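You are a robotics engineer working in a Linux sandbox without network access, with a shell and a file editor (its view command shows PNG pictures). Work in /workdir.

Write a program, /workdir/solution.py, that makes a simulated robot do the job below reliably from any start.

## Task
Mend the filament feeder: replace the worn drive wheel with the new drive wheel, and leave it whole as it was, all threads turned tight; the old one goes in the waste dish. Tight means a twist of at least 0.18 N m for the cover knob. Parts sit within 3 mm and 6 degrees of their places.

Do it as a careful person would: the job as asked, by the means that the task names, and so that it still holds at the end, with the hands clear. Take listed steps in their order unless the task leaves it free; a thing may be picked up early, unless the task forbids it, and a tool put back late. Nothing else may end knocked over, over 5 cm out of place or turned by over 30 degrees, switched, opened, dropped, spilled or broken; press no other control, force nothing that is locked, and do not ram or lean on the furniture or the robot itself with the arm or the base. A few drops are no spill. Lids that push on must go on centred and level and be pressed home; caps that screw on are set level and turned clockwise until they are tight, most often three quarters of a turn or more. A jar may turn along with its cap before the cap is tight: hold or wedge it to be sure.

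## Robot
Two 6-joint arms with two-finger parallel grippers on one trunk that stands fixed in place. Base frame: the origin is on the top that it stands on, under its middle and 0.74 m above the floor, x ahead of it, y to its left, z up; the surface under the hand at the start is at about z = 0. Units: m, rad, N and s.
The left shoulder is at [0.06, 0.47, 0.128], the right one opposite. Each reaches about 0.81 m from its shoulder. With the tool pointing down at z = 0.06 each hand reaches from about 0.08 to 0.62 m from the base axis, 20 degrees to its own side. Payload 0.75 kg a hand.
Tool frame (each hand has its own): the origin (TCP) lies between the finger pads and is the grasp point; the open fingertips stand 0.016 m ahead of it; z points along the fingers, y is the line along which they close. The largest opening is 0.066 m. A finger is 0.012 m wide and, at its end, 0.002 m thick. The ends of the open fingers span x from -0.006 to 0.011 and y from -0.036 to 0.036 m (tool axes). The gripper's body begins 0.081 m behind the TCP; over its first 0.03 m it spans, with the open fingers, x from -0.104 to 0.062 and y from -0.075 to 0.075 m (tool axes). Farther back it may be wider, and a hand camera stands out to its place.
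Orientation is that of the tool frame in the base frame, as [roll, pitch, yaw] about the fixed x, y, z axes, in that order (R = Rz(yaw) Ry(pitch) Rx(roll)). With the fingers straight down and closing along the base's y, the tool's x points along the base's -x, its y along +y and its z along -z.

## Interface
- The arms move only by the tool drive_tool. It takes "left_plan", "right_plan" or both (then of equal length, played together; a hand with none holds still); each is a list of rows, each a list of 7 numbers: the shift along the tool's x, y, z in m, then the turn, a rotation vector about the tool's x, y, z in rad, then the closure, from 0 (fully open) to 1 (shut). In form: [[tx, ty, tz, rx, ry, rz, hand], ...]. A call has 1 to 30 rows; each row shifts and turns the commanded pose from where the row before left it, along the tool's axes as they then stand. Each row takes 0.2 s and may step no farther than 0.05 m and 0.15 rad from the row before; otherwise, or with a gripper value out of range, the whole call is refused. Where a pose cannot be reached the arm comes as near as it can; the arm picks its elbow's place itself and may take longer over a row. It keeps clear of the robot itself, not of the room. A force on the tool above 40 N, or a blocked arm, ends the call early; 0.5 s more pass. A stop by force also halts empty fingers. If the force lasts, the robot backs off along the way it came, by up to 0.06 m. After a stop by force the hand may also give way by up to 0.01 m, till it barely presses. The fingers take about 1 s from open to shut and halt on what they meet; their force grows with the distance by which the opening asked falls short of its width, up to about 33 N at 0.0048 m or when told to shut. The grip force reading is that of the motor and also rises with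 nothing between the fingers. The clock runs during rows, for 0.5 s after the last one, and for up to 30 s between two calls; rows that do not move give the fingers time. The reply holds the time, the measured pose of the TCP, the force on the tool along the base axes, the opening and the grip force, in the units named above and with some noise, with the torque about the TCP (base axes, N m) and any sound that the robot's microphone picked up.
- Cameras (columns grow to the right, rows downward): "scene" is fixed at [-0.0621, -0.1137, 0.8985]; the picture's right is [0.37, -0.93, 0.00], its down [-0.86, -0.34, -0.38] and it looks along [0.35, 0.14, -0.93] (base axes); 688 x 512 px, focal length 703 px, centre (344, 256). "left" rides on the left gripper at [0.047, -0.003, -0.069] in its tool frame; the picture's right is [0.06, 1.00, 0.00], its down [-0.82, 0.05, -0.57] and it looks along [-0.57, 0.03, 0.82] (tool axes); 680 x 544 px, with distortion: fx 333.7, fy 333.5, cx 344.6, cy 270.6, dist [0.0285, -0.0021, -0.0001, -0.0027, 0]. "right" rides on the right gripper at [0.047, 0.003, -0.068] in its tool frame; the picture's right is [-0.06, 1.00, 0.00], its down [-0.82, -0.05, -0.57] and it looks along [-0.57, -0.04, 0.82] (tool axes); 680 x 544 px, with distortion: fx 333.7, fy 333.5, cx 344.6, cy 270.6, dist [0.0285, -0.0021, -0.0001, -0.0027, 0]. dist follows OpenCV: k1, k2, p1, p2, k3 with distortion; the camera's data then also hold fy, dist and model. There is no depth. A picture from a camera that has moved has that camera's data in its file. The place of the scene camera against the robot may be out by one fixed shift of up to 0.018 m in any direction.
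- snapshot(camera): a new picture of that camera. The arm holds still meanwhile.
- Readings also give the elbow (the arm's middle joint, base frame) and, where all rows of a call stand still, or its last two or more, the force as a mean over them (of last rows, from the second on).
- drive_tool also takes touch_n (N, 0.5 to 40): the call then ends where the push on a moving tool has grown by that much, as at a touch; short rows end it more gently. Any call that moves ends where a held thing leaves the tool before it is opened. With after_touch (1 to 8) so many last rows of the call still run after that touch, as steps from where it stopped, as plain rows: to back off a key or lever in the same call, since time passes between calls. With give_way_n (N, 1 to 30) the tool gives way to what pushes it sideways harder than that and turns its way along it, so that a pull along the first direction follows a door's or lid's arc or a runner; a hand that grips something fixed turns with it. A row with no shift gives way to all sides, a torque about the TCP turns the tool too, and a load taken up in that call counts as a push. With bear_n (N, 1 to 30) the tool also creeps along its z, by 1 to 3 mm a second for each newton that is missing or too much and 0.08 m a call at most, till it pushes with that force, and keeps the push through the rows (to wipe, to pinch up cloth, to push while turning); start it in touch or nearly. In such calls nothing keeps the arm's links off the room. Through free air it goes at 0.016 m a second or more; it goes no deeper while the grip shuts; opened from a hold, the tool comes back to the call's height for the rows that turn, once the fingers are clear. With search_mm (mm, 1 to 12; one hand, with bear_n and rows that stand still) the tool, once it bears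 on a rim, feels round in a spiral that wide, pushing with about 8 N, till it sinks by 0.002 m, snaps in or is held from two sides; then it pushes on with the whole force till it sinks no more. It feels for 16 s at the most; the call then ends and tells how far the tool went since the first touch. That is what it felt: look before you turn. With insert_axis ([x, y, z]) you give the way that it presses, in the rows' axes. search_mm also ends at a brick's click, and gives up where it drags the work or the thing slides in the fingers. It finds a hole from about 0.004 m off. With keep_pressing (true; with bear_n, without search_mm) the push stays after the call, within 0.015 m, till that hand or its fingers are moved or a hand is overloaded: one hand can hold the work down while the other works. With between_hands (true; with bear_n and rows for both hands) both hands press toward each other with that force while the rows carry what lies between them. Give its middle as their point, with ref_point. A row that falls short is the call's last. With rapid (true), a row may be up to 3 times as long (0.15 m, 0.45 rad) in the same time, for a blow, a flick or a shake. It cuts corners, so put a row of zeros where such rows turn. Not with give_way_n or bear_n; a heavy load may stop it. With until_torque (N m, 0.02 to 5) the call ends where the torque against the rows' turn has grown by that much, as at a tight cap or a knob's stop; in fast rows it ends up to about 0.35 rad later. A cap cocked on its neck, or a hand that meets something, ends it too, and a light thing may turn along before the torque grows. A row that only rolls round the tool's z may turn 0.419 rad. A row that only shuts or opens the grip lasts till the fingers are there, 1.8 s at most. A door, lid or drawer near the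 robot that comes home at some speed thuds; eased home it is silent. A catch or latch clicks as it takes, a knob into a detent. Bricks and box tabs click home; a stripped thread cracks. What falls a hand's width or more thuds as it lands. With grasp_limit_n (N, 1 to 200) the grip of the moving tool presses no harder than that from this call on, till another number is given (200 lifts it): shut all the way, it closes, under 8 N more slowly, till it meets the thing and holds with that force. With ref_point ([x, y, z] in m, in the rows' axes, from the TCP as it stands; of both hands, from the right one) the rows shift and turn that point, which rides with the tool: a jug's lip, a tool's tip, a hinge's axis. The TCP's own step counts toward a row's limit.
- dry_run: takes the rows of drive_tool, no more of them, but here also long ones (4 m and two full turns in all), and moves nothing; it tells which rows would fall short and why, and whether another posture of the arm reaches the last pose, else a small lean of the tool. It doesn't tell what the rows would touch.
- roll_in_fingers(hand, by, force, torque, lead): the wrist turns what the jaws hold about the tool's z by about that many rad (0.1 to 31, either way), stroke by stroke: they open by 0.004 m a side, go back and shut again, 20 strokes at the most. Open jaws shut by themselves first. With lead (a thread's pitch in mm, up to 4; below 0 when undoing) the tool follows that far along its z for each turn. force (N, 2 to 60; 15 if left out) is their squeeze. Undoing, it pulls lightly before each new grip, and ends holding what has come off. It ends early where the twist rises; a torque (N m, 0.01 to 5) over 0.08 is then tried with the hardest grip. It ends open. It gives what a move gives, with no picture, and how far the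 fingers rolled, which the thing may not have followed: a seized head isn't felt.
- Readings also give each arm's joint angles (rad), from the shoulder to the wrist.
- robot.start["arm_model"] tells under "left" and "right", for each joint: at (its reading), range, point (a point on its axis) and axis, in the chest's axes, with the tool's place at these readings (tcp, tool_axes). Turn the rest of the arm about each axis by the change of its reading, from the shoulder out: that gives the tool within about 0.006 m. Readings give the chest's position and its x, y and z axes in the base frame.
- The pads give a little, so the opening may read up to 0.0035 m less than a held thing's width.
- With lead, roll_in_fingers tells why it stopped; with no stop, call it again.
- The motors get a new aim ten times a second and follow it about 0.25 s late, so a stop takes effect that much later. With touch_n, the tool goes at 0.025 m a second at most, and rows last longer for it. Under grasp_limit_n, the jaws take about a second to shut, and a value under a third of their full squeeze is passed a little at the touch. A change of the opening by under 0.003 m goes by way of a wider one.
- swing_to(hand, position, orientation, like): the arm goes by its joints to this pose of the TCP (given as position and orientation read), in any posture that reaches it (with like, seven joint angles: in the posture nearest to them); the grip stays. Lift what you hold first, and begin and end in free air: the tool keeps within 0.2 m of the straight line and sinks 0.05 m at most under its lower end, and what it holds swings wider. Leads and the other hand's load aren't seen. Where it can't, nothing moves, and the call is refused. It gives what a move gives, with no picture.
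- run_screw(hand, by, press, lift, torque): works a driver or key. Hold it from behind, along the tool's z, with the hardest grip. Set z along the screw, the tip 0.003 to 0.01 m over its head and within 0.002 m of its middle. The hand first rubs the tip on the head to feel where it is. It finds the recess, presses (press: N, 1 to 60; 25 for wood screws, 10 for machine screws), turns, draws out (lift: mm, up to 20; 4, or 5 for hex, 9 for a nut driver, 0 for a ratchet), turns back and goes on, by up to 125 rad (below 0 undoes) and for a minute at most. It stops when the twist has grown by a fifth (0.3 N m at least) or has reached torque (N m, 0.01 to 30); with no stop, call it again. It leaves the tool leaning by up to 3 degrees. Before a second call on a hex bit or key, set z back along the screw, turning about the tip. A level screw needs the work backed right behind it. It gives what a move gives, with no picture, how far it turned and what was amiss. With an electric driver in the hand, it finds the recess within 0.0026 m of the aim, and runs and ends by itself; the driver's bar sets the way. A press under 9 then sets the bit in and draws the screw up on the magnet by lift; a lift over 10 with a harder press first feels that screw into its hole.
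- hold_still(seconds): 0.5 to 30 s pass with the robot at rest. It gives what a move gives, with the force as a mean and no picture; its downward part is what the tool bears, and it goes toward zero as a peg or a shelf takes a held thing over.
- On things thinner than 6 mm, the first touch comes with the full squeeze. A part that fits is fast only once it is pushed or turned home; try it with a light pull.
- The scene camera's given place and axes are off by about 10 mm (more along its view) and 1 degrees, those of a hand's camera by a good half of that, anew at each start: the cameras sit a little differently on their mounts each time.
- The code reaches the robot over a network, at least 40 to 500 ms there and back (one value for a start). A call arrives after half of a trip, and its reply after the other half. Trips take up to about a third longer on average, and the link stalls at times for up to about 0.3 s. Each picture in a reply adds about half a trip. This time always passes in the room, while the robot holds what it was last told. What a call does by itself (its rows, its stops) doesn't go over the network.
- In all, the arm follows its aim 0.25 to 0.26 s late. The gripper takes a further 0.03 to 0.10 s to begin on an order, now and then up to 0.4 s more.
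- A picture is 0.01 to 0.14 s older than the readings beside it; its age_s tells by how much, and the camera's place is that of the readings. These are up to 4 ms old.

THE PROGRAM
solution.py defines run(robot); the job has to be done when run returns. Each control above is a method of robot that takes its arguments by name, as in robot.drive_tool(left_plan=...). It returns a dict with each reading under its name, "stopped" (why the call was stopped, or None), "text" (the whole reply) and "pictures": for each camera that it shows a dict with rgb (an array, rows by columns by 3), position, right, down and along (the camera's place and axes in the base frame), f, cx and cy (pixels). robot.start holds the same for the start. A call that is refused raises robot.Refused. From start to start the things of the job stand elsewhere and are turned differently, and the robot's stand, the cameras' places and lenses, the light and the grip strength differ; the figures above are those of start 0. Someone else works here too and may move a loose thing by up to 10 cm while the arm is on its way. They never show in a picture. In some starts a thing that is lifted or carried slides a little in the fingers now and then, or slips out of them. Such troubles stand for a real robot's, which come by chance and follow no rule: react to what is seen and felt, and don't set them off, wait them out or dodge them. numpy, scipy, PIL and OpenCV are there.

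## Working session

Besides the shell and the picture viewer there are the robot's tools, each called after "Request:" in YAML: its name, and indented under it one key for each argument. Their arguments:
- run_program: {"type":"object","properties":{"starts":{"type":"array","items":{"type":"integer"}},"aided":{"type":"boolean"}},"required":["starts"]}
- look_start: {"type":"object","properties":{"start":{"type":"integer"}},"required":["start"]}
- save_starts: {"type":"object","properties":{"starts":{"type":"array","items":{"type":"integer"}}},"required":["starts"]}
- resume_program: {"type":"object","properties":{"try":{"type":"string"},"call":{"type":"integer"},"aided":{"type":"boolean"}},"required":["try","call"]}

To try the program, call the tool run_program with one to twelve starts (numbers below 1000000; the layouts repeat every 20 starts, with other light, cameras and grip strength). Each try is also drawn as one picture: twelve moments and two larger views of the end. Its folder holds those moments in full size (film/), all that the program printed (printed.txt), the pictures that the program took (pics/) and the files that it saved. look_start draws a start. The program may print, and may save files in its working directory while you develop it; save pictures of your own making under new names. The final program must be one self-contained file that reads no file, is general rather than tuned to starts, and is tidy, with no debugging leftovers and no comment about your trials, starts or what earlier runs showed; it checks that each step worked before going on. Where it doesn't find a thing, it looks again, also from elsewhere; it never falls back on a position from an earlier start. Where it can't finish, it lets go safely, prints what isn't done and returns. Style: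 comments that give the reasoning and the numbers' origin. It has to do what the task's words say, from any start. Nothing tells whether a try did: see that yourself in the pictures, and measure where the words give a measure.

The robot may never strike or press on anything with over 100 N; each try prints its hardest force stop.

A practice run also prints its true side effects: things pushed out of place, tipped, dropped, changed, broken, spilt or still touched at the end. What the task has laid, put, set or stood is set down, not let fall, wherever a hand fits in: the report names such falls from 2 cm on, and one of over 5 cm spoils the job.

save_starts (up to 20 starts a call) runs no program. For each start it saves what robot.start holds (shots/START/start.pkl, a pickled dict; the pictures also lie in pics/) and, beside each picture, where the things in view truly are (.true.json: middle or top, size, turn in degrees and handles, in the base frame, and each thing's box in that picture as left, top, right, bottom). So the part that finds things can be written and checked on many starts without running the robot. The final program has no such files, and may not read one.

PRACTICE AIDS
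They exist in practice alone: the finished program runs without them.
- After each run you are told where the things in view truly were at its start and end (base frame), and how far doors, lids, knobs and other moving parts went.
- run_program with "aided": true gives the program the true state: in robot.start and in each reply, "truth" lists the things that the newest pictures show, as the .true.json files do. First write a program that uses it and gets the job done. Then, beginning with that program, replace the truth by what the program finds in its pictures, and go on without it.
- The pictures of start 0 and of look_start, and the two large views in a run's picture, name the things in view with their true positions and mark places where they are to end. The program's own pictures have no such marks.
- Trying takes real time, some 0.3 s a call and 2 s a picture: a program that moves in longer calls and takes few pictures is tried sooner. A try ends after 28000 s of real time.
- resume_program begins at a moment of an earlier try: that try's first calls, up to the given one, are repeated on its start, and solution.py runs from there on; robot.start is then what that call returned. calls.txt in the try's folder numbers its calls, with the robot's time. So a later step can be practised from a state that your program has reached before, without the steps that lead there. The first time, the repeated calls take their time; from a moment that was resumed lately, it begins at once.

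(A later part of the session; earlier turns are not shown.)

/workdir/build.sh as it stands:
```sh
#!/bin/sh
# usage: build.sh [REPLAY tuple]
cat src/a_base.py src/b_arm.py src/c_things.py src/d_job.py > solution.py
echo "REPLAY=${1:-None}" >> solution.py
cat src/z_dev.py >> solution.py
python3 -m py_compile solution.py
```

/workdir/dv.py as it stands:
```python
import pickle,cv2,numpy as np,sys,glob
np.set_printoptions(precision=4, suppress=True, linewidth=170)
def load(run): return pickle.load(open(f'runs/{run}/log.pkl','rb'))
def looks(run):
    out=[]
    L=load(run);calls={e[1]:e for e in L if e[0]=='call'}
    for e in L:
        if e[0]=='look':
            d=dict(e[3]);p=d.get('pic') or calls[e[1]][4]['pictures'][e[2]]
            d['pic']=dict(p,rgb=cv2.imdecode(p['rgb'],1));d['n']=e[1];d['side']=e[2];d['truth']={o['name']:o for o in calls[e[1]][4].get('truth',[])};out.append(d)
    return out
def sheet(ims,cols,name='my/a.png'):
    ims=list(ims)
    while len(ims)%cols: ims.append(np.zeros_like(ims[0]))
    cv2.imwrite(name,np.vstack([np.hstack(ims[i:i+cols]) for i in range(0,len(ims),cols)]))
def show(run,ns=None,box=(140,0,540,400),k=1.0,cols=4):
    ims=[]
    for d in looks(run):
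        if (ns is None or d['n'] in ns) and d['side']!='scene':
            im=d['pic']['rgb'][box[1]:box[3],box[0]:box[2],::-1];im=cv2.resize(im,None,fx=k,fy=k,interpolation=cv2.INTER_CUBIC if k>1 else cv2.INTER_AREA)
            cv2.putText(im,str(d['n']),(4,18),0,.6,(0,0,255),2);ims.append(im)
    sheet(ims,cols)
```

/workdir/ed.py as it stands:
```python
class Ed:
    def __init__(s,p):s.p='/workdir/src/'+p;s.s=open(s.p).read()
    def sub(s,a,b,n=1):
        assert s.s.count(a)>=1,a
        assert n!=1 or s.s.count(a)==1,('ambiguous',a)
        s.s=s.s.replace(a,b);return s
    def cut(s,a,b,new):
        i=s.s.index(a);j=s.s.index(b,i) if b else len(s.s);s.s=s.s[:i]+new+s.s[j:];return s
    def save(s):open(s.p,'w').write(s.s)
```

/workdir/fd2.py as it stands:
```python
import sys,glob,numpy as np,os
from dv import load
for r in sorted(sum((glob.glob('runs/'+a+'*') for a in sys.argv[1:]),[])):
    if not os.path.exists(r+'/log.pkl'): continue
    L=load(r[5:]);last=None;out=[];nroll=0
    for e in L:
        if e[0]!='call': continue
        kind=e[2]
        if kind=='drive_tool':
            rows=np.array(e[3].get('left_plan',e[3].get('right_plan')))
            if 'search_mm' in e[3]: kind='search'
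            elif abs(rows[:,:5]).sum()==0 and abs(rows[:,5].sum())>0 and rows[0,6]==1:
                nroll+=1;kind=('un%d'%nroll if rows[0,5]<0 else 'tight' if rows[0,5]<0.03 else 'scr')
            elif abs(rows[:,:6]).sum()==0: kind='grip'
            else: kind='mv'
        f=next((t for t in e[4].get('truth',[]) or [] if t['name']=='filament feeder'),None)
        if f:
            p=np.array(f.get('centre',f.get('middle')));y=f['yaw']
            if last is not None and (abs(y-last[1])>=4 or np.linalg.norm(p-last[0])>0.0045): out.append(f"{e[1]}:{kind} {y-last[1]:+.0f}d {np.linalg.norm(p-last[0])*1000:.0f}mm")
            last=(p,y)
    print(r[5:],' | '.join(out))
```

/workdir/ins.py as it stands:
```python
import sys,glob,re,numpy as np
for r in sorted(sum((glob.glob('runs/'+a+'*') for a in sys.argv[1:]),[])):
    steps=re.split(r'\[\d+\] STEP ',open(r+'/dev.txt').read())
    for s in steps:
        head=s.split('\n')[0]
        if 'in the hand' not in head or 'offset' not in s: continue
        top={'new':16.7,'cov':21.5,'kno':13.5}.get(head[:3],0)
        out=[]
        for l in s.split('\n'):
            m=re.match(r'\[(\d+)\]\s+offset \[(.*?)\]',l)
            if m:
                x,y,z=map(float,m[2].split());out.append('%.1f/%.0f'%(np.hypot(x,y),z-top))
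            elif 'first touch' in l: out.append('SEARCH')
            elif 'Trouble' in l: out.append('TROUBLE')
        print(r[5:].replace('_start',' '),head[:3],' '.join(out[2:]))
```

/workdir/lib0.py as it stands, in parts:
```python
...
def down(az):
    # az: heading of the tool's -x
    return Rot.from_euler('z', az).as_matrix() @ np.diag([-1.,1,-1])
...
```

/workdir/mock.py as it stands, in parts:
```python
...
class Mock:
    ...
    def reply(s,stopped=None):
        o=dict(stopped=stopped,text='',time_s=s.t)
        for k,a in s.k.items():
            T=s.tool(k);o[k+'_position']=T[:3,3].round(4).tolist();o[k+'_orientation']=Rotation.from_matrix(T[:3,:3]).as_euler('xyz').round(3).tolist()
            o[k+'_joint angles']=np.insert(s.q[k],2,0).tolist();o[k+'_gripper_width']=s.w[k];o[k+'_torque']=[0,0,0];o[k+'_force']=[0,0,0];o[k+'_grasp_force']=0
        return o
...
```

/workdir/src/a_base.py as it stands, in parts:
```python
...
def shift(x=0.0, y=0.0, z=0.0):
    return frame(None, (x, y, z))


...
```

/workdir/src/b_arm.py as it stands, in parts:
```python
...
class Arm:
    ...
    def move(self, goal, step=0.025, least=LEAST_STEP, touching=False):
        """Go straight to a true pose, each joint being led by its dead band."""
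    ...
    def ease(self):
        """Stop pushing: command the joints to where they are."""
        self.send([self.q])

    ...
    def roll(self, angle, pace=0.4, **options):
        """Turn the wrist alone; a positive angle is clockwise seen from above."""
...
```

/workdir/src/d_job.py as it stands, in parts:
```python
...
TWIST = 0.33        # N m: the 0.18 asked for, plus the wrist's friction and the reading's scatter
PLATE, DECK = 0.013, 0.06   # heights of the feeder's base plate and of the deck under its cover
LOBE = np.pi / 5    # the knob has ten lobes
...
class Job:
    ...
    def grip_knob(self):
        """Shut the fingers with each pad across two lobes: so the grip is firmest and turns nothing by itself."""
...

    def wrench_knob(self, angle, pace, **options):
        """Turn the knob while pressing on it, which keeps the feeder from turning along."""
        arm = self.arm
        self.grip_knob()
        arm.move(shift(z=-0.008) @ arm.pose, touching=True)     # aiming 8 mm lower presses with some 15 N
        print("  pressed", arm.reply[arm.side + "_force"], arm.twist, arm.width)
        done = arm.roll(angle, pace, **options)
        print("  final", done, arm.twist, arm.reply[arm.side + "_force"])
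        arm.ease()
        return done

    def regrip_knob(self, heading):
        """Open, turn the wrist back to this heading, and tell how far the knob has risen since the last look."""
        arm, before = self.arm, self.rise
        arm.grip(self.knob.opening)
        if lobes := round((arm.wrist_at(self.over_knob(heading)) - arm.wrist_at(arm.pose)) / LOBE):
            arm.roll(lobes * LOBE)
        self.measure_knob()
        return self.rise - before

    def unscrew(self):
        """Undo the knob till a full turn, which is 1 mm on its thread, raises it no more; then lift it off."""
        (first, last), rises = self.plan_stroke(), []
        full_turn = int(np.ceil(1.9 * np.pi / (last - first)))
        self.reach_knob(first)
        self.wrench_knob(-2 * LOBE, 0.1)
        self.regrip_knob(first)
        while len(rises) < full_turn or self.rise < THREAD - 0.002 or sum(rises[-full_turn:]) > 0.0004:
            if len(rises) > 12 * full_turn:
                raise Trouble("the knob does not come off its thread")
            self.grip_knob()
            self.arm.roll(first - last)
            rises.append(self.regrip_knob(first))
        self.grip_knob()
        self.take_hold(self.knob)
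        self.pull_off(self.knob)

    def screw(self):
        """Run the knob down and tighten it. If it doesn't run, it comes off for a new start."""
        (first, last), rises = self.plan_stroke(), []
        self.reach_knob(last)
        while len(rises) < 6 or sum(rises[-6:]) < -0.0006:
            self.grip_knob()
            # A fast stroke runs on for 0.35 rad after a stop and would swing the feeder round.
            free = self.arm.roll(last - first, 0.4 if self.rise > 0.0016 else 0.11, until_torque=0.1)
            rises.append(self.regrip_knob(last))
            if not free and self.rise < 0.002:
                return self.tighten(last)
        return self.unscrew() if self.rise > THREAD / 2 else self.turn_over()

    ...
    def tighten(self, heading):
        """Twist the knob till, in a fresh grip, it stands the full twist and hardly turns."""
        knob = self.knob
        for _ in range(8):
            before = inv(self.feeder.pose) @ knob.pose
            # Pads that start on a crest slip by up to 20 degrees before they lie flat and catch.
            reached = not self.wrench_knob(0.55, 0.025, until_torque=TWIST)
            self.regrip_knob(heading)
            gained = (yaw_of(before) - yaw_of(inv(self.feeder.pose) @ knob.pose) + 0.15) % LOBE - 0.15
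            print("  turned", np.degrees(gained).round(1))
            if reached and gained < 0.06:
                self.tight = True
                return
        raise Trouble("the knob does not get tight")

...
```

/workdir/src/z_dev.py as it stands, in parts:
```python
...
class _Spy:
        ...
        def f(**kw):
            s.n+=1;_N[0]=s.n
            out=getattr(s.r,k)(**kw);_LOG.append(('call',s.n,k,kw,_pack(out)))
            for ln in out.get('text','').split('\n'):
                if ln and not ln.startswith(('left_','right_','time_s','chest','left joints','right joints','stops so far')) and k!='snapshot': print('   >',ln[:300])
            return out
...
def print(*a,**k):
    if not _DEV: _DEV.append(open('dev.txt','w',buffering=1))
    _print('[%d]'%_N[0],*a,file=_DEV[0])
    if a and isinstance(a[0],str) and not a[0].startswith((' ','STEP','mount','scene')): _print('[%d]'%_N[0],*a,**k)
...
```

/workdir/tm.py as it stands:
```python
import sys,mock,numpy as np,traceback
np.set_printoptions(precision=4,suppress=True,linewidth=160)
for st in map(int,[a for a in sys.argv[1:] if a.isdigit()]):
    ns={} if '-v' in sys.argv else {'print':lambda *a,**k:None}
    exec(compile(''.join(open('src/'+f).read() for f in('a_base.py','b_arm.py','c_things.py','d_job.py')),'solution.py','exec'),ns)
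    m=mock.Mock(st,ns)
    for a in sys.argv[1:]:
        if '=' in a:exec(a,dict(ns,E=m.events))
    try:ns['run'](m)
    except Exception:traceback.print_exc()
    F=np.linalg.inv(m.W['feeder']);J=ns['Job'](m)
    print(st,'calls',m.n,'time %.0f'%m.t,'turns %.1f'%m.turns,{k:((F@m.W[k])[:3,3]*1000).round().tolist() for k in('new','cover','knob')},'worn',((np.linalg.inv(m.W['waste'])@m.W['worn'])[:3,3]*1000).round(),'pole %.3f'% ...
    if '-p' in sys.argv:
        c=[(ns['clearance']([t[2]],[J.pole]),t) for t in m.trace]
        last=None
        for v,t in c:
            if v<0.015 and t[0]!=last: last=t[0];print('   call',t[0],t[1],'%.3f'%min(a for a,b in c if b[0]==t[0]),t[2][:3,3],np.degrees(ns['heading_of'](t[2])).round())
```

Request:
run_program:
  starts: [518,519,300,608,303,619,639,613,601,607,609,610]
  aided: true

```text
start 518: the program ran to its end; ended at 741 s after 438 calls; force stops 0; side effects: none; picture: runs/044_start518/film.png
truly, at the start (base frame, m): filament feeder middle [0.308, -0.013, 0.05], turned 108.0 degrees; new drive wheel middle [0.28, 0.18, 0.014], turned 58.0 degrees; feeder cover middle [0.309, -0.012, 0.082], turned 108.0 degrees; cover knob middle [0.328, -0.007, 0.092], turned 108.0 degrees; worn drive wheel middle [0.308, -0.013, 0.068], turned 108.0 degrees; waste top [0.261, -0.168, 0.004], turned 88.0 degrees; spares dish middle [0.298, 0.14, 0.007], turned 102.0 degrees; waste dish middle [0.261, -0.168, 0.011], turned 88.0 degrees
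truly, at the end (base frame, m): filament feeder middle [0.314, -0.018, 0.05], turned 109.0 degrees; new drive wheel middle [0.314, -0.018, 0.068], turned -26.0 degrees; feeder cover middle [0.315, -0.017, 0.082], turned 109.0 degrees; cover knob middle [0.333, -0.012, 0.092], turned 179.0 degrees; worn drive wheel middle [0.265, -0.161, 0.012], turned 91.0 degrees; waste top [0.263, -0.166, 0.004], turned 88.0 degrees; waste dish middle [0.263, -0.166, 0.011], turned 88.0 degrees; spares dish middle [0.298, 0.14, 0.007], turned 102.0 degrees
[438] Done.

start 519: the program ran to its end; ended at 739 s after 468 calls; force stops 0; side effects: none; picture: runs/044_start519/film.png
truly, at the start (base frame, m): filament feeder middle [0.367, -0.028, 0.05], turned 122.0 degrees; new drive wheel middle [0.289, 0.228, 0.014], turned -78.0 degrees; feeder cover middle [0.368, -0.028, 0.082], turned 122.0 degrees; cover knob middle [0.385, -0.017, 0.092], turned 122.0 degrees; worn drive wheel middle [0.367, -0.028, 0.068], turned 122.0 degrees; waste top [0.3, -0.206, 0.004], turned 82.0 degrees; waste dish middle [0.3, -0.206, 0.011], turned 82.0 degrees; spares dish middle [0.3, 0.188, 0.007], turned 64.0 degrees
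truly, at the end (base frame, m): filament feeder middle [0.367, -0.034, 0.05], turned 121.0 degrees; new drive wheel middle [0.367, -0.035, 0.068], turned 154.0 degrees; feeder cover middle [0.368, -0.034, 0.082], turned 121.0 degrees; cover knob middle [0.384, -0.024, 0.092], turned 50.0 degrees; worn drive wheel middle [0.302, -0.202, 0.012], turned 87.0 degrees; waste top [0.301, -0.205, 0.004], turned 82.0 degrees; waste dish middle [0.301, -0.205, 0.011], turned 82.0 degrees; green wiping cloth middle [0.394, -0.732, 0.023], its own corners [[0.433, -0.837, 0.002], [0.429, -0.749, 0.001], [0.329, -0.653, 0.001], [0.422, -0.778, 0.024]], 18% lying open; spares dish middle [0.3, 0.188, 0.007], turned 64.0 degrees; cloth tray middle [0.112, -0.725, 0.013], turned 90.0 degrees
[468] Done.

start 300: the program ran to its end; ended at 578 s after 432 calls; force stops 0; side effects: none; picture: runs/044_start300/film.png
truly, at the start (base frame, m): filament feeder middle [0.204, 0.061, 0.05], turned 53.0 degrees; new drive wheel middle [0.347, 0.132, 0.008], turned 132.0 degrees; feeder cover middle [0.205, 0.06, 0.082], turned 53.0 degrees; cover knob middle [0.22, 0.048, 0.092], turned 53.0 degrees; worn drive wheel middle [0.204, 0.061, 0.068], turned 53.0 degrees; waste top [0.293, -0.105, 0.004], turned 18.0 degrees; waste dish middle [0.293, -0.105, 0.011], turned 18.0 degrees; spares dish middle [0.24, 0.253, 0.007], turned 99.0 degrees
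truly, at the end (base frame, m): filament feeder middle [0.207, 0.06, 0.05], turned 53.0 degrees; new drive wheel middle [0.206, 0.06, 0.068], turned 151.0 degrees; feeder cover middle [0.207, 0.06, 0.082], turned 53.0 degrees; cover knob middle [0.223, 0.048, 0.092], turned 1.0 degrees; worn drive wheel middle [0.296, -0.104, 0.012], turned 13.0 degrees; waste top [0.293, -0.104, 0.004], turned 18.0 degrees; spares dish middle [0.24, 0.253, 0.007], turned 99.0 degrees; waste dish middle [0.293, -0.104, 0.011], turned 18.0 degrees
[432] Done.

start 608: the program ran to its end; ended at 836 s after 569 calls; force stops 0; side effects: none; picture: runs/044_start608/film.png
truly, at the start (base frame, m): filament feeder middle [0.145, 0.0, 0.05], turned -55.0 degrees; new drive wheel middle [0.079, -0.213, 0.008], turned -143.0 degrees; feeder cover middle [0.144, 0.0, 0.082], turned -55.0 degrees; cover knob middle [0.128, -0.012, 0.092], turned -55.0 degrees; worn drive wheel middle [0.145, 0.0, 0.068], turned -55.0 degrees; waste top [0.141, 0.213, 0.004], turned -89.0 degrees; spares dish middle [0.212, -0.3, 0.007], turned -83.0 degrees; waste dish middle [0.141, 0.213, 0.011], turned -89.0 degrees
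truly, at the end (base frame, m): filament feeder middle [0.13, 0.001, 0.05], turned -62.0 degrees; new drive wheel middle [0.13, 0.001, 0.068], turned 163.0 degrees; feeder cover middle [0.129, 0.001, 0.082], turned -62.0 degrees; cover knob middle [0.112, -0.008, 0.092], turned 8.0 degrees; worn drive wheel middle [0.149, 0.211, 0.012], turned -88.0 degrees; waste top [0.141, 0.211, 0.004], turned -89.0 degrees; spares dish middle [0.212, -0.3, 0.007], turned -83.0 degrees; waste dish middle [0.141, 0.211, 0.011], turned -89.0 degrees
[569] Done.

start 303: the program ran to its end; ended at 701 s after 426 calls; force stops 0; side effects: none; picture: runs/044_start303/film.png
truly, at the start (base frame, m): filament feeder middle [0.167, -0.008, 0.05], turned 99.0 degrees; new drive wheel middle [0.274, 0.238, 0.008], turned -49.0 degrees; feeder cover middle [0.168, -0.008, 0.082], turned 99.0 degrees; cover knob middle [0.188, -0.005, 0.092], turned 99.0 degrees; worn drive wheel middle [0.167, -0.008, 0.068], turned 99.0 degrees; waste top [0.155, -0.229, 0.004], turned 75.0 degrees; spares dish middle [0.145, 0.211, 0.007], turned 107.0 degrees; waste dish middle [0.155, -0.229, 0.011], turned 75.0 degrees
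truly, at the end (base frame, m): filament feeder middle [0.18, -0.009, 0.05], turned 104.0 degrees; new drive wheel middle [0.18, -0.009, 0.068], turned 14.0 degrees; feeder cover middle [0.181, -0.008, 0.082], turned 104.0 degrees; cover knob middle [0.2, -0.004, 0.092], turned 56.0 degrees; worn drive wheel middle [0.15, -0.23, 0.012], turned 78.0 degrees; waste top [0.156, -0.228, 0.004], turned 75.0 degrees; waste dish middle [0.156, -0.228, 0.011], turned 75.0 degrees; spares dish middle [0.145, 0.211, 0.007], turned 107.0 degrees
[426] Done.

start 619: the program ran to its end; ended at 715 s after 516 calls; force stops 0; side effects: none; picture: runs/044_start619/film.png
truly, at the start (base frame, m): filament feeder middle [0.367, -0.028, 0.05], turned 122.0 degrees; new drive wheel middle [0.289, 0.228, 0.014], turned -78.0 degrees; feeder cover middle [0.368, -0.028, 0.082], turned 122.0 degrees; cover knob middle [0.385, -0.017, 0.092], turned 122.0 degrees; worn drive wheel middle [0.367, -0.028, 0.068], turned 122.0 degrees; waste top [0.3, -0.206, 0.004], turned 82.0 degrees; waste dish middle [0.3, -0.206, 0.011], turned 82.0 degrees; spares dish middle [0.3, 0.188, 0.007], turned 64.0 degrees
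truly, at the end (base frame, m): filament feeder middle [0.369, -0.022, 0.05], turned 81.0 degrees; new drive wheel middle [0.369, -0.022, 0.068], turned 111.0 degrees; feeder cover middle [0.37, -0.022, 0.082], turned 81.0 degrees; cover knob middle [0.39, -0.025, 0.092], turned 0.0 degrees; worn drive wheel middle [0.304, -0.201, 0.012], turned 88.0 degrees; waste top [0.302, -0.203, 0.004], turned 82.0 degrees; waste dish middle [0.302, -0.203, 0.011], turned 82.0 degrees; spares dish middle [0.3, 0.188, 0.007], turned 64.0 degrees
[461] Trouble: the feeder is not where it was.
[516] Done.

start 639: the program ran to its end; ended at 758 s after 501 calls; force stops 0; side effects: none; picture: runs/044_start639/film.png
truly, at the start (base frame, m): filament feeder middle [0.367, -0.028, 0.05], turned 122.0 degrees; new drive wheel middle [0.289, 0.228, 0.014], turned -78.0 degrees; feeder cover middle [0.368, -0.028, 0.082], turned 122.0 degrees; cover knob middle [0.385, -0.017, 0.092], turned 122.0 degrees; worn drive wheel middle [0.367, -0.028, 0.068], turned 122.0 degrees; waste top [0.3, -0.206, 0.004], turned 82.0 degrees; waste dish middle [0.3, -0.206, 0.011], turned 82.0 degrees; spares dish middle [0.3, 0.188, 0.007], turned 64.0 degrees
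truly, at the end (base frame, m): filament feeder middle [0.38, -0.017, 0.05], turned 64.0 degrees; new drive wheel middle [0.38, -0.017, 0.068], turned 83.0 degrees; feeder cover middle [0.381, -0.018, 0.082], turned 64.0 degrees; cover knob middle [0.398, -0.026, 0.092], turned -174.0 degrees; worn drive wheel middle [0.305, -0.202, 0.012], turned 103.0 degrees; waste top [0.301, -0.204, 0.004], turned 82.0 degrees; waste dish middle [0.301, -0.204, 0.011], turned 82.0 degrees; green wiping cloth middle [0.394, -0.732, 0.023], its own corners [[0.433, -0.837, 0.002], [0.429, -0.749, 0.001], [0.329, -0.653, 0.001], [0.422, -0.778, 0.024]], 18% lying open; spares dish middle [0.3, 0.188, 0.007], turned 64.0 degrees
[392] Trouble: the feeder is not where it was.
[501] Done.

start 613: the program ran to its end; ended at 659 s after 461 calls; force stops 0; side effects: none; picture: runs/044_start613/film.png
truly, at the start (base frame, m): filament feeder middle [0.36, -0.088, 0.05], turned 72.0 degrees; new drive wheel middle [0.128, 0.223, 0.008], turned 152.0 degrees; feeder cover middle [0.361, -0.088, 0.082], turned 72.0 degrees; cover knob middle [0.379, -0.094, 0.092], turned 72.0 degrees; worn drive wheel middle [0.36, -0.088, 0.068], turned 72.0 degrees; waste top [0.247, -0.253, 0.004], turned 68.0 degrees; waste dish middle [0.247, -0.253, 0.011], turned 68.0 degrees; spares dish middle [0.276, 0.187, 0.007], turned 73.0 degrees
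truly, at the end (base frame, m): filament feeder middle [0.363, -0.091, 0.05], turned 71.0 degrees; new drive wheel middle [0.363, -0.091, 0.068], turned 35.0 degrees; feeder cover middle [0.365, -0.091, 0.082], turned 71.0 degrees; cover knob middle [0.383, -0.098, 0.092], turned 10.0 degrees; worn drive wheel middle [0.25, -0.251, 0.012], turned -139.0 degrees; waste top [0.247, -0.253, 0.004], turned 68.0 degrees; waste dish middle [0.247, -0.253, 0.011], turned 68.0 degrees; green wiping cloth middle [0.344, -0.732, 0.023], its own corners [[0.383, -0.837, 0.002], [0.379, -0.749, 0.001], [0.279, -0.653, 0.001], [0.372, -0.778, 0.024]], 18% lying open; spares dish middle [0.276, 0.187, 0.007], turned 73.0 degrees
[205] Trouble: the new wheel is not where it was.
[461] Done.

start 601: the program ran to its end; ended at 714 s after 449 calls; force stops 0; side effects: none; picture: runs/044_start601/film.png
truly, at the start (base frame, m): filament feeder middle [0.211, -0.014, 0.05], turned 120.0 degrees; new drive wheel middle [0.227, 0.134, 0.008], turned 85.0 degrees; feeder cover middle [0.212, -0.013, 0.082], turned 120.0 degrees; cover knob middle [0.228, -0.004, 0.092], turned 120.0 degrees; worn drive wheel middle [0.211, -0.014, 0.068], turned 120.0 degrees; waste top [0.269, -0.185, 0.004], turned 72.0 degrees; waste dish middle [0.269, -0.185, 0.011], turned 72.0 degrees; spares dish middle [0.325, 0.2, 0.007], turned 67.0 degrees
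truly, at the end (base frame, m): filament feeder middle [0.221, -0.012, 0.05], turned 128.0 degrees; new drive wheel middle [0.221, -0.012, 0.068], turned -92.0 degrees; feeder cover middle [0.221, -0.011, 0.082], turned 128.0 degrees; cover knob middle [0.237, 0.0, 0.092], turned -102.0 degrees; worn drive wheel middle [0.271, -0.183, 0.012], turned 80.0 degrees; waste top [0.27, -0.184, 0.004], turned 72.0 degrees; spares dish middle [0.325, 0.2, 0.007], turned 67.0 degrees; waste dish middle [0.27, -0.184, 0.011], turned 72.0 degrees
[449] Done.

start 607: the program ran to its end; ended at 725 s after 453 calls; force stops 0; side effects: none; picture: runs/044_start607/film.png
truly, at the start (base frame, m): filament feeder middle [0.214, -0.014, 0.05], turned 118.0 degrees; new drive wheel middle [0.226, 0.235, 0.008], turned -170.0 degrees; feeder cover middle [0.215, -0.014, 0.082], turned 118.0 degrees; cover knob middle [0.232, -0.005, 0.092], turned 118.0 degrees; waste top [0.227, -0.291, 0.004], turned 96.0 degrees; spares dish middle [0.303, 0.139, 0.007], turned 83.0 degrees; waste dish middle [0.227, -0.291, 0.011], turned 96.0 degrees
truly, at the end (base frame, m): filament feeder middle [0.224, -0.013, 0.05], turned 126.0 degrees; new drive wheel middle [0.224, -0.013, 0.068], turned 110.0 degrees; feeder cover middle [0.225, -0.012, 0.082], turned 126.0 degrees; cover knob middle [0.24, -0.001, 0.092], turned 49.0 degrees; worn drive wheel middle [0.227, -0.286, 0.012], turned 103.0 degrees; waste top [0.229, -0.289, 0.004], turned 96.0 degrees; waste dish middle [0.229, -0.289, 0.011], turned 96.0 degrees; spares dish middle [0.303, 0.139, 0.007], turned 83.0 degrees; cloth tray middle [0.062, -0.775, 0.013], turned 90.0 degrees
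[453] Done.

start 609: the program ran to its end; ended at 662 s after 446 calls; force stops 0; side effects: none; picture: runs/044_start609/film.png
truly, at the start (base frame, m): filament feeder middle [0.346, -0.071, 0.05], turned 90.0 degrees; new drive wheel middle [0.157, 0.015, 0.008], turned 85.0 degrees; feeder cover middle [0.347, -0.071, 0.082], turned 90.0 degrees; cover knob middle [0.367, -0.071, 0.092], turned 90.0 degrees; worn drive wheel middle [0.346, -0.071, 0.068], turned 90.0 degrees; waste top [0.232, -0.277, 0.004], turned 65.0 degrees; spares dish middle [0.329, 0.188, 0.007], turned 80.0 degrees; waste dish middle [0.232, -0.277, 0.011], turned 65.0 degrees
truly, at the end (base frame, m): filament feeder middle [0.357, -0.074, 0.05], turned 95.0 degrees; new drive wheel middle [0.357, -0.074, 0.068], turned 9.0 degrees; feeder cover middle [0.358, -0.074, 0.082], turned 95.0 degrees; cover knob middle [0.377, -0.072, 0.092], turned -108.0 degrees; worn drive wheel middle [0.23, -0.278, 0.012], turned -134.0 degrees; waste top [0.232, -0.277, 0.004], turned 65.0 degrees; waste dish middle [0.232, -0.277, 0.011], turned 65.0 degrees; spares dish middle [0.329, 0.188, 0.007], turned 80.0 degrees
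[446] Done.

start 610: the program ran to its end; ended at 810 s after 481 calls; force stops 0; side effects: none; picture: runs/044_start610/film.png
truly, at the start (base frame, m): filament feeder middle [0.233, -0.06, 0.05], turned 49.0 degrees; new drive wheel middle [0.254, 0.157, 0.014], turned -22.0 degrees; feeder cover middle [0.233, -0.061, 0.082], turned 49.0 degrees; cover knob middle [0.248, -0.074, 0.092], turned 49.0 degrees; worn drive wheel middle [0.233, -0.06, 0.068], turned 49.0 degrees; waste top [0.252, -0.237, 0.004], turned 82.0 degrees; spares dish middle [0.226, 0.142, 0.007], turned 106.0 degrees; waste dish middle [0.252, -0.237, 0.011], turned 82.0 degrees
truly, at the end (base frame, m): filament feeder middle [0.246, -0.063, 0.05], turned 55.0 degrees; new drive wheel middle [0.246, -0.063, 0.068], turned -84.0 degrees; feeder cover middle [0.247, -0.064, 0.082], turned 55.0 degrees; cover knob middle [0.262, -0.075, 0.092], turned 127.0 degrees; worn drive wheel middle [0.256, -0.23, 0.012], turned -93.0 degrees; waste top [0.252, -0.237, 0.004], turned 82.0 degrees; waste dish middle [0.252, -0.237, 0.011], turned 82.0 degrees; spares dish middle [0.226, 0.142, 0.007], turned 106.0 degrees
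[481] Done.
```

```bash
cd /workdir; python3 fd2.py 044; python3 ins.py 044_start619 044_start639 044_start519; grep -n "" runs/044_start639/dev.txt | sed -n '/^[0-9]*:\[37[0-9]\]/,/^[0-9]*:\[396\]/p' | cut -d: -f2- | cut -c1-160; echo; grep "^\[4[456][0-9]\]" runs/044_start619/dev.txt | cut -c1-160
```

```text
044_start300 
044_start303 
044_start518 
044_start519 
044_start601 
044_start607 
044_start608 
044_start609 395:grip +4d 4mm
044_start610 
044_start613 
044_start619 458:scr -45d 12mm
044_start639 389:scr -41d 12mm | 436:scr -16d 4mm
044 519 new 0.3/9 1.5/8 0.6/3 0.3/-16
044 519 cov 0.6/11 1.4/5 2.0/11 1.0/-1 1.3/5 0.7/-22
044 519 kno 0.9/12 0.5/4 1.0/-5
044 619 new 0.9/9 0.9/5 1.4/-13
044 619 cov 0.7/10 0.9/7 0.7/-15 0.3/-16 0.7/-22
044 619 kno 1.1/8 0.6/6 2.3/0 SEARCH 0.8/-7 0.9/-7
044 639 new 0.4/13 0.4/5 0.2/-3 0.3/-16 0.1/-16
044 639 cov 0.8/10 1.6/9 0.8/6 0.7/-21
044 639 kno 0.4/8 0.2/8 0.5/-1 0.9/-7 0.8/-7
[370]   feeder True 0.83 [-0.17 -0.1  -0.52  0.14  0.16 -0.09]
[370]   seated knob 0.99 [-0.36  0.61  6.06] [-0.37  0.63] 19.0
[372]   feeder False 0.79 [-0.16 -0.14  0.06 -0.01 -0.01 -0.06]
[372]   seated knob 0.97 [-0.46  0.61  6.21] [-0.21  0.68] 19.0
[374]   feeder False 0.83 [-0.07 -0.07  0.06 -0.03 -0.01  0.01]
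[374]   seated knob 0.98 [-0.42  0.64  6.16] [-0.21  0.59] 19.0
[375]   centred [ 0.38  0.18  0.93  0.13 -0.08 -0.46]
[380]   feeder False 0.86 [ 1.05 -0.18 -0.07  0.14  0.03 -1.89]
[380]   seated knob 1.00 [0.07 0.31 5.72] [-0.22  0.65] 19.3
[381]   centred [-0.22  0.1   0.84  0.01 -0.48  0.31]
[386]   feeder False 0.86 [-0.3   0.21 -0.02  0.19  0.07 -0.04]
[386]   seated knob 0.95 [0.02 0.32 5.25] [-0.28  0.65] 19.3
[387]   centred [ 0.67  0.09 -1.27 -0.07 -0.29  0.17]
[392]   feeder False 0.19 [-5.6   2.08 -1.18 -0.01 -0.    1.65]
[392]   feeder wide 0.21 [ -1.77   4.93   0.12   0.01   0.01 -20.27]
[392] Trouble: the feeder is not where it was.
[397]   feeder True 0.18 [-0.04  7.63 -0.69  1.14  0.97  2.07]
[397]   feeder wide 0.25 [ -8.68  15.64  -1.43   0.86  -1.27 -20.18]
[401]   feeder True 0.86 [ 3.32  4.11  0.45  1.32 -0.88  3.92]
[401] STEP knob astray
[403]   feeder True 0.84 [ 0.27 -1.47 -0.08 -0.18 -0.35  0.02]
[403]    try 0.99 [389.44 -16.28  97.14] 0 4 0.91
[403]    try 0.99 [389.44 -16.28  97.14] 0 4 0.91
[403]    try 0.99 [389.44 -16.28  97.14] 0 4 0.91
[403]   sight knob 0.99 [-0.2  -0.05  4.49 -0.16 -0.04 31.01]
[404]   feeder True 0.93 [-0.35 -0.27 -0.72 -0.11  0.06  0.01]
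[404]   seated knob 0.99 [-0.06  0.3   4.64] [0.22 0.11] 31.2
[404] STEP knob on its seat
[408]   feeder True 0.90 [-1.14 -0.64  1.16 -0.55  0.83 -0.11]
[408]   seated knob 0.98 [0.1  0.25 4.75] [-0.28  0.14] 31.4
[410]   feeder True 0.89 [-0.33  0.1  -0.09  0.02  0.1  -0.04]
[410]   seated knob 0.94 [0.16 0.26 4.62] [-0.28  0.14] 31.4
[412]   feeder False 0.86 [-0.17  0.04 -0.24  0.02 -0.06  0.02]
[412]   seated knob 0.98 [0.08 0.21 4.81] [-0.22  0.31] 31.3
[414]   feeder False 0.86 [ 0.02 -0.22 -0.28 -0.   -0.05 -0.14]
[414]   seated knob 0.99 [0.07 0.18 4.82] [-0.12  0.25] 31.4
[416]   centred [ 0.63  0.35  0.78  0.1  -0.15  0.09]
[421]   feeder False 0.87 [-0.11  0.08  0.21 -0.   -0.03  0.12]
[421]   seated knob 0.97 [0.06 0.17 4.35] [-0.18  0.29] 31.6
[421]   centred [ 0.09  0.12  2.14 -0.   -0.11 -0.67]
[426]   feeder False 0.86 [ 0.09 -0.    0.07  0.   -0.03  0.03]
[426]   seated knob 0.99 [0.01 0.23 3.79] [-0.24  0.24] 32.1
[428]   centred [ 0.35  0.42 -1.28 -0.4   0.16  0.36]
[433]   feeder False 0.86 [ 0.3   0.1  -0.   -0.11  0.01 -0.02]
[433]   seated knob 1.00 [-0.18  0.21  3.34] [-0.01  0.23] 31.2
[434]   centred [-0.47 -0.53  0.28 -0.11 -0.3   0.52]
[439]   feeder False 0.28 [ 1.99  7.03  0.13  0.01 -0.   -1.24]
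[439]   feeder wide 0.82 [  2.61   2.86  -0.41  -0.05  -0.04 -16.32]
[439]   seated knob 0.96 [-0.19  0.15  3.2 ] [-0.27  0.25] 11.1
[440]   centred [-1.06  0.41  0.23 -0.06 -0.2   0.43]
[445]   feeder False 0.83 [ 0.27  0.08  0.74  0.11  0.17 -0.36]
[445]   seated knob 0.90 [-0.32  0.33  1.94] [-0.38  0.22] 10.9
[448]   centred [ 0.67  0.71  1.46  0.44 -0.15 -0.19]
[453]   feeder False 0.87 [ 0.53 -0.59  0.11  0.22  0.04  0.59]
[453]   seated knob 0.93 [0.37 0.41 1.57] [-0.32 -0.16] 3.3
[456]   centred [-0.91 -0.47  2.51  0.01  0.12  0.32]
[461]   feeder False 0.84 [-0.66 -0.55 -0.59  0.12 -0.02 -0.94]
[461]   seated knob 0.98 [0.2  0.17 1.5 ] [-0.38  0.15] 2.5
[462]   centred [-0.09  0.28 -0.53  0.19  0.01  0.07]
[467]   feeder False 0.85 [ 2.9  -1.92  0.06  0.11 -0.05 -2.63]
[467]   feeder wide 0.85 [ 2.9  -1.92  0.06  0.12 -0.05 -2.64]
[467]   seated knob 0.97 [0.24 0.15 1.01] [-0.45  0.18] 4.1
[469]   centred [ 0.55  0.13  1.6   0.32 -0.02  0.34]
[474]   feeder False 0.83 [ 1.96 -0.1  -0.04  0.11 -0.06  1.65]
[474]   feeder wide 0.83 [ 1.96 -0.1  -0.04  0.11 -0.06  1.65]
[474]   seated knob 0.93 [0.13 0.13 0.5 ] [-0.38  0.19] 2.6
[475]   centred [0.24 0.26 0.25 0.47 0.08 0.06]
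[477]    > stopped in row 13 (right hand): the torque grew by the amount asked; the commanded pose is now the measured one
[480]   feeder False 0.82 [ 0.28  0.45 -0.13  0.11 -0.04 -0.07]
[480]   seated knob 0.96 [0.12 0.02 0.44] [-0.23  0.27] 3.6
[483]   centred [-0.36 -0.7  -2.75 -0.32  0.19  0.01]
[485]   pressed [8.6, 9.8, 11.1] 0.01 0.0257
[486]    > stopped in row 23 (right hand): the torque grew by the amount asked; the commanded pose is now the measured one
[486]   final False -0.07 [6.2, 8.5, 4.9]
[489]   feeder False 0.87 [ 0.44  0.21  0.75  0.32  0.   -0.21]
[489]   seated knob 0.97 [ 0.22  0.31 -0.06] [-0.29  0.04] 21.8
[489]   turned 17.7
[492]   centred [-1.07 -1.26 -2.81 -0.45  0.44 -0.04]
[494]   pressed [8.1, 10.0, 12.8] -0.02 0.0257
[495]    > stopped in row 11 (right hand): the torque grew by the amount asked; the commanded pose is now the measured one
[495]   final False -0.01 [5.4, 8.2, 5.0]
[498]   feeder False 0.82 [-0.45  0.37 -0.44  0.26  0.02  0.04]
[498]   seated knob 0.96 [-0.02  0.18 -0.02] [-0.29  0.14] 21.0
[498]   turned 0.8
[501] Done.

[440]   feeder False 0.79 [-0.15 -0.06 -0.27 -0.05 -0.07 -0.03]
[440]   seated knob 0.95 [-0.14  0.32  2.07] [-0.36  0.52] 32.0
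[441]   centred [ 0.2  -0.39 -2.09 -0.36  0.21 -0.09]
[446]   feeder False 0.81 [-0.19 -0.61  0.25  0.1   0.11 -0.88]
[446]   seated knob 0.99 [-0.25  0.61  1.72] [-0.18  0.36] -0.5
[449]   centred [-0.19 -0.91 -1.79 -0.1   0.05  0.14]
[454]   feeder False 0.79 [-0.08 -0.8  -0.28  0.26 -0.01 -0.05]
[454]   seated knob 1.00 [ 0.53 -0.39  1.17] [-0.31  0.53] -0.7
[456]   centred [-1.    0.19 -2.37 -0.38  0.27  0.16]
[461]   feeder False 0.13 [-4.61  2.44 -0.58 -0.01 -0.    0.45]
[461]   feeder wide 0.22 [-14.55  13.57  -0.31   0.01   0.02 -22.94]
[461] Trouble: the feeder is not where it was.
[466]   feeder True 0.18 [-2.75  6.19 -0.24  0.06  2.04 -0.29]
[466]   feeder wide 0.30 [-16.77  18.71   1.56   2.37   0.   -19.92]
```

```bash
cd /workdir; cat > cl.py <<'E'
"""cl.py RUN a b: the calls with readings and truth"""
import sys
from dv import *
L=load(sys.argv[1]);a,b=int(sys.argv[2]),int(sys.argv[3])
for e in L:
    if e[0]=='call' and a<=e[1]<=b and e[2]!='snapshot':
        side='left' if 'left_plan' in e[3] or e[3].get('hand')=='left' else 'right'
        o=e[4];t={x['name']:x for x in o.get('truth',[]) or []};f=t.get('filament feeder');k=t.get('cover knob')
        rows=np.array(e[3].get(side+'_plan',[[0]*7]))
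        print(e[1],len(rows),(rows[:,:3].sum(0)*1000).round(1),rows[:,5].sum().round(2),round(rows[-1,6],2),'|',(np.array(o[side+'_position'])*1000).round(1),o[side+'_gripper_width'],o[side+'_force'],o[side+'_torque'],'|',f and (f.get('centre',f.get('middle')),f['yaw']),k and k['yaw'],(o['stopped'] or '')[28:50])
E
python3 cl.py 044_start639 373 391; echo; python3 cl.py 044_start639 427 438; echo; python3 cl.py 044_start619 440 460
```

```text
373 2 [-1.  -0.4  0.5] 0.0 0.42 | [384.1 -11.6 112.1] 0.0381 [13.7, 18.7, 2.8] [-0.12, 0.2, 0.05] | ([0.369, -0.028, 0.05], 125.0) -79.0 
375 3 [-1.1 -1.  -2.2] -0.13 0.42 | [384.2 -11.1 113.5] 0.0381 [10.3, 12.8, 0.8] [-0.13, 0.15, -0.03] | ([0.369, -0.028, 0.05], 125.0) -79.0 
376 2 [0. 0. 0.] 0.0 1.0 | [383.4 -11.8 114.4] 0.0251 [2.0, 1.2, -0.1] [0.09, -0.15, -0.02] | ([0.369, -0.028, 0.05], 125.0) -80.0 
377 9 [0. 0. 0.] 3.14 1.0 | [384.5 -11.8 114.7] 0.0251 [5.6, 5.9, 0.1] [0.03, 0.12, 0.1] | ([0.369, -0.027, 0.05], 123.0) 100.0 
378 2 [0. 0. 0.] 0.0 0.42 | [384.9 -10.9 115. ] 0.0381 [4.7, 5.5, -1.1] [-0.05, -0.07, 0.0] | ([0.37, -0.028, 0.05], 123.0) 99.0 
379 9 [0. 0. 0.] -3.14 0.42 | [385.1 -10.8 117.3] 0.0381 [5.4, 7.3, -0.4] [0.03, 0.03, -0.02] | ([0.37, -0.028, 0.05], 123.0) 99.0 
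381 2 [ 3.9  2.8 23.6] 0.03 0.42 | [385.1 -12.1 112.9] 0.0381 [-9.4, -12.5, -1.2] [0.21, -0.11, 0.05] | ([0.37, -0.028, 0.05], 123.0) 99.0 
382 2 [0. 0. 0.] 0.0 1.0 | [385.1 -12.8 112.5] 0.0251 [-12.3, -16.3, -1.1] [0.32, -0.36, -0.07] | ([0.37, -0.028, 0.05], 123.0) 99.0 
383 9 [0. 0. 0.] 3.14 1.0 | [384.7 -12.8 111.5] 0.0251 [-5.8, -6.6, 0.9] [0.19, -0.15, 0.04] | ([0.37, -0.028, 0.05], 123.0) -80.0 
384 2 [0. 0. 0.] 0.0 0.42 | [384.8 -12.8 111.5] 0.0381 [-6.8, -9.5, -1.6] [0.05, -0.04, 0.03] | ([0.37, -0.028, 0.05], 123.0) -81.0 
385 9 [0. 0. 0.] -3.14 0.42 | [385.4 -13.1 105.5] 0.0381 [6.4, 8.9, 3.7] [-0.17, 0.19, -0.03] | ([0.37, -0.028, 0.05], 123.0) -81.0 
387 2 [ -2.4  -2.  -23.6] -0.0 0.42 | [385.8 -12.2 110.3] 0.0381 [0.0, 0.9, -5.4] [0.17, -0.11, 0.03] | ([0.37, -0.028, 0.05], 123.0) -81.0 
388 2 [0. 0. 0.] 0.0 1.0 | [385.6 -12.7 112.8] 0.0251 [-0.7, -3.0, -4.7] [0.2, -0.17, 0.05] | ([0.37, -0.028, 0.05], 123.0) -81.0 
389 9 [0. 0. 0.] 3.14 1.0 | [389.4 -14.6 113.7] 0.0251 [12.8, 12.8, -0.7] [-0.01, 0.1, 0.05] | ([0.372, -0.016, 0.05], 82.0) 99.0 
390 2 [0. 0. 0.] 0.0 0.42 | [386.3 -11.7 114.4] 0.0381 [12.6, 17.5, 2.3] [-0.15, 0.09, 0.07] | ([0.372, -0.016, 0.05], 82.0) 99.0 
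391 9 [0. 0. 0.] -3.14 0.42 | [385.6 -11.  115. ] 0.0381 [13.3, 18.1, 2.4] [-0.11, 0.23, -0.02] | ([0.372, -0.016, 0.05], 82.0) 106.0 

427 2 [ 0.1 -0.5  8.4] -0.02 0.42 | [389.9 -15.5 113.1] 0.0381 [-2.8, -4.3, -0.2] [-0.16, 0.16, -0.02] | ([0.372, -0.017, 0.05], 82.0) 107.0 
428 2 [-0.3  1.1  3.8] 0.0 0.42 | [390.2 -15.2 109. ] 0.0381 [-11.5, -15.5, -3.3] [0.17, -0.16, 0.0] | ([0.372, -0.017, 0.05], 82.0) 107.0 
429 2 [0. 0. 0.] 0.0 1.0 | [389.9 -15.6 106.3] 0.0251 [7.6, 12.3, 11.1] [-0.25, 0.2, -0.05] | ([0.372, -0.017, 0.05], 82.0) 107.0 
430 9 [0. 0. 0.] 3.14 1.0 | [390.1 -15.8 106. ] 0.0251 [4.1, 4.9, 5.5] [0.15, 0.01, 0.03] | ([0.372, -0.017, 0.05], 82.0) -74.0 
431 2 [0. 0. 0.] 0.0 0.42 | [390.1 -15.9 105.7] 0.0381 [3.3, 5.2, 2.7] [-0.17, 0.06, 0.01] | ([0.372, -0.017, 0.05], 82.0) -74.0 
432 9 [0. 0. 0.] -3.14 0.42 | [389.9 -15.8 105.7] 0.0381 [4.5, 6.5, 3.1] [-0.07, -0.01, -0.03] | ([0.372, -0.017, 0.05], 82.0) -74.0 
434 2 [ -0.   -0.1 -22.2] 0.02 0.42 | [389.7 -15.9 110.1] 0.0381 [12.9, 17.0, 2.2] [-0.17, 0.08, 0.04] | ([0.372, -0.017, 0.05], 82.0) -74.0 
435 2 [0. 0. 0.] 0.0 1.0 | [389.7 -16.1 110.5] 0.0251 [1.2, 1.3, -1.6] [0.15, -0.07, 0.02] | ([0.372, -0.017, 0.05], 82.0) -74.0 
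436 9 [0. 0. 0.] 3.14 1.0 | [391.  -18.2 110.2] 0.0251 [12.4, 14.1, 3.3] [0.01, 0.09, 0.07] | ([0.375, -0.014, 0.05], 66.0) 106.0 
437 2 [0. 0. 0.] 0.0 0.42 | [391.2 -17.2 110. ] 0.0381 [11.6, 15.6, 1.1] [-0.19, 0.09, 0.03] | ([0.375, -0.014, 0.05], 66.0) 106.0 
438 9 [0. 0. 0.] -3.14 0.42 | [390.7 -16.7 112.4] 0.0381 [3.4, 3.7, -1.6] [0.17, -0.09, -0.06] | ([0.375, -0.014, 0.05], 66.0) 106.0 

441 2 [-0.2  1.  -8.7] -0.05 0.42 | [383.2 -11.5 106.1] 0.0383 [6.9, 10.1, -1.4] [0.15, -0.14, -0.02] | ([0.369, -0.028, 0.05], 130.0) 83.0 
442 2 [0. 0. 0.] 0.0 1.0 | [383.  -11.6 106. ] 0.0252 [12.3, 18.7, 0.7] [-0.2, 0.05, -0.01] | ([0.369, -0.028, 0.05], 130.0) 83.0 
443 9 [0. 0. 0.] 3.14 1.0 | [382.4 -12.3 106.1] 0.0252 [7.5, 10.2, -0.4] [0.13, 0.18, 0.06] | ([0.369, -0.029, 0.05], 129.0) -95.0 
444 2 [0. 0. 0.] 0.0 0.42 | [382.3 -12.2 106.5] 0.0383 [3.4, 6.3, -2.8] [0.04, -0.07, 0.01] | ([0.369, -0.029, 0.05], 129.0) -95.0 
445 8 [0. 0. 0.] -2.51 0.42 | [383.4 -12.4 108.1] 0.0383 [12.6, 16.8, 2.6] [-0.12, 0.19, -0.04] | ([0.369, -0.029, 0.05], 129.0) -95.0 
447 2 [-0.7  0.7 -2. ] -0.05 0.42 | [382.2 -13.  108.6] 0.0383 [3.6, 5.1, -3.4] [0.13, -0.11, -0.02] | ([0.369, -0.029, 0.05], 129.0) -95.0 
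448 2 [ 2.3 -2.3 18.2] 0.01 0.42 | [383.4 -11.3 114. ] 0.0383 [-10.3, -14.9, -4.9] [0.17, -0.13, 0.05] | ([0.369, -0.029, 0.05], 129.0) -95.0 
449 2 [0.8 3.  9.5] 0.0 0.42 | [383.  -13.  106.3] 0.0383 [2.1, 2.1, 3.2] [-0.14, 0.13, 0.08] | ([0.369, -0.029, 0.05], 129.0) -95.0 
450 2 [0. 0. 0.] 0.0 1.0 | [383.3 -13.2 105.8] 0.0252 [-8.0, -9.5, -0.7] [0.15, -0.31, 0.03] | ([0.369, -0.029, 0.05], 129.0) -95.0 
451 9 [0. 0. 0.] 3.14 1.0 | [382.5 -12.2 105. ] 0.0252 [4.3, 11.0, 13.1] [-0.11, 0.28, 0.05] | ([0.369, -0.029, 0.05], 129.0) 85.0 
452 2 [0. 0. 0.] 0.0 0.42 | [382.9 -12.7 104.9] 0.038 [-3.2, -3.6, 0.8] [-0.04, 0.11, 0.01] | ([0.369, -0.029, 0.05], 129.0) 85.0 
453 9 [0. 0. 0.] -3.14 0.42 | [383.8 -13.6 102.2] 0.038 [-11.2, -15.0, -3.7] [0.15, -0.17, -0.03] | ([0.369, -0.029, 0.05], 129.0) 85.0 
455 2 [ -2.1   0.8 -22.2] -0.0 0.42 | [381.6 -13.7 102.1] 0.038 [3.3, 4.3, -2.9] [0.17, -0.15, -0.01] | ([0.369, -0.029, 0.05], 129.0) 85.0 
456 2 [ 2.5 -1.5 -4.7] 0.0 0.42 | [382.1 -13.1 104.9] 0.038 [3.1, 4.5, -4.0] [0.01, 0.0, -0.02] | ([0.369, -0.029, 0.05], 129.0) 85.0 
457 2 [0. 0. 0.] 0.0 1.0 | [382.5 -12.7 106.1] 0.0252 [5.8, 9.9, -0.3] [0.01, -0.2, -0.06] | ([0.369, -0.029, 0.05], 129.0) 85.0 
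458 30 [0. 0. 0.] 3.14 1.0 | [386.1 -15.2 107.4] 0.0252 [2.7, 2.2, -7.3] [0.07, -0.18, 0.08] | ([0.368, -0.017, 0.05], 84.0) -95.0 
459 2 [0. 0. 0.] 0.0 0.42 | [386.  -14.8 107.5] 0.038 [10.6, 14.5, 1.9] [-0.23, 0.1, 0.02] | ([0.369, -0.018, 0.05], 84.0) -97.0 
460 9 [0. 0. 0.] -3.14 0.42 | [385.4 -14.5 110. ] 0.038 [0.4, 0.0, -4.2] [0.13, -0.19, -0.03] | ([0.369, -0.018, 0.05], 84.0) -97.0 
```

```bash
cd /workdir; python3 - <<'E'
from ed import Ed
e=Ed('d_job.py')
e.cut('    def wrench_knob(self','    def regrip_knob(self','''    def turn_knob(self, angle, pace, press, **options):
        """Grip the knob and turn it; tell whether it went all the way.

        The hand aims `press` lower meanwhile: the feeder turns along unless it is held down.
        """
        arm = self.arm
        self.grip_knob()
        arm.move(shift(z=-press) @ arm.pose, touching=True)
        print("  pressed", arm.reply[arm.side + "_force"], arm.twist, arm.width)
        done = arm.roll(angle, pace, **options)
        print("  final", done, arm.twist, arm.reply[arm.side + "_force"])
        arm.ease()
        return done

''')
e.sub('''        self.wrench_knob(-2 * LOBE, 0.1)
''','''        self.turn_knob(-2 * LOBE, 0.1, FIRM)
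''')
e.sub('''            self.grip_knob()
            self.arm.roll(first - last)
''','''            self.turn_knob(first - last, 0.4, LIGHT)
''')
e.sub('''            self.grip_knob()
            # A fast stroke runs on for 0.35 rad after a stop and would swing the feeder round.
            free = self.arm.roll(last - first, 0.4 if self.rise > 0.0016 else 0.11, until_torque=0.1)
''','''            # A fast stroke runs on for 0.35 rad after a stop and would swing the feeder round.
            free = self.turn_knob(last - first, 0.4 if self.rise > 0.0016 else 0.11, LIGHT, until_torque=0.1)
''')
e.sub('''self.wrench_knob(0.55, 0.025, until_torque=TWIST)''','''self.turn_knob(0.55, 0.025, FIRM, until_torque=TWIST)''')
e.sub('''PLATE, DECK = ''','''LIGHT, FIRM = 0.002, 0.008  # aiming this much lower presses with some 5 and 15 N
PLATE, DECK = ''')
e.save()
E
./build.sh; timeout 550 python3 tm.py 3 19 2>&1 | tail -5
```

```text
3 calls 480 time 659 turns 6.0 {'new': [-1.0, -0.0, 60.0], 'cover': [-0.0, 0.0, 78.0], 'knob': [0.0, -20.0, 86.0]} worn [ 1. -1.  4.] pole 0.020 []
19 calls 493 time 671 turns 6.0 {'new': [-0.0, 0.0, 60.0], 'cover': [-0.0, 0.0, 78.0], 'knob': [-0.0, -20.0, 86.0]} worn [ 0. -0.  4.] pole 0.053 []
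```

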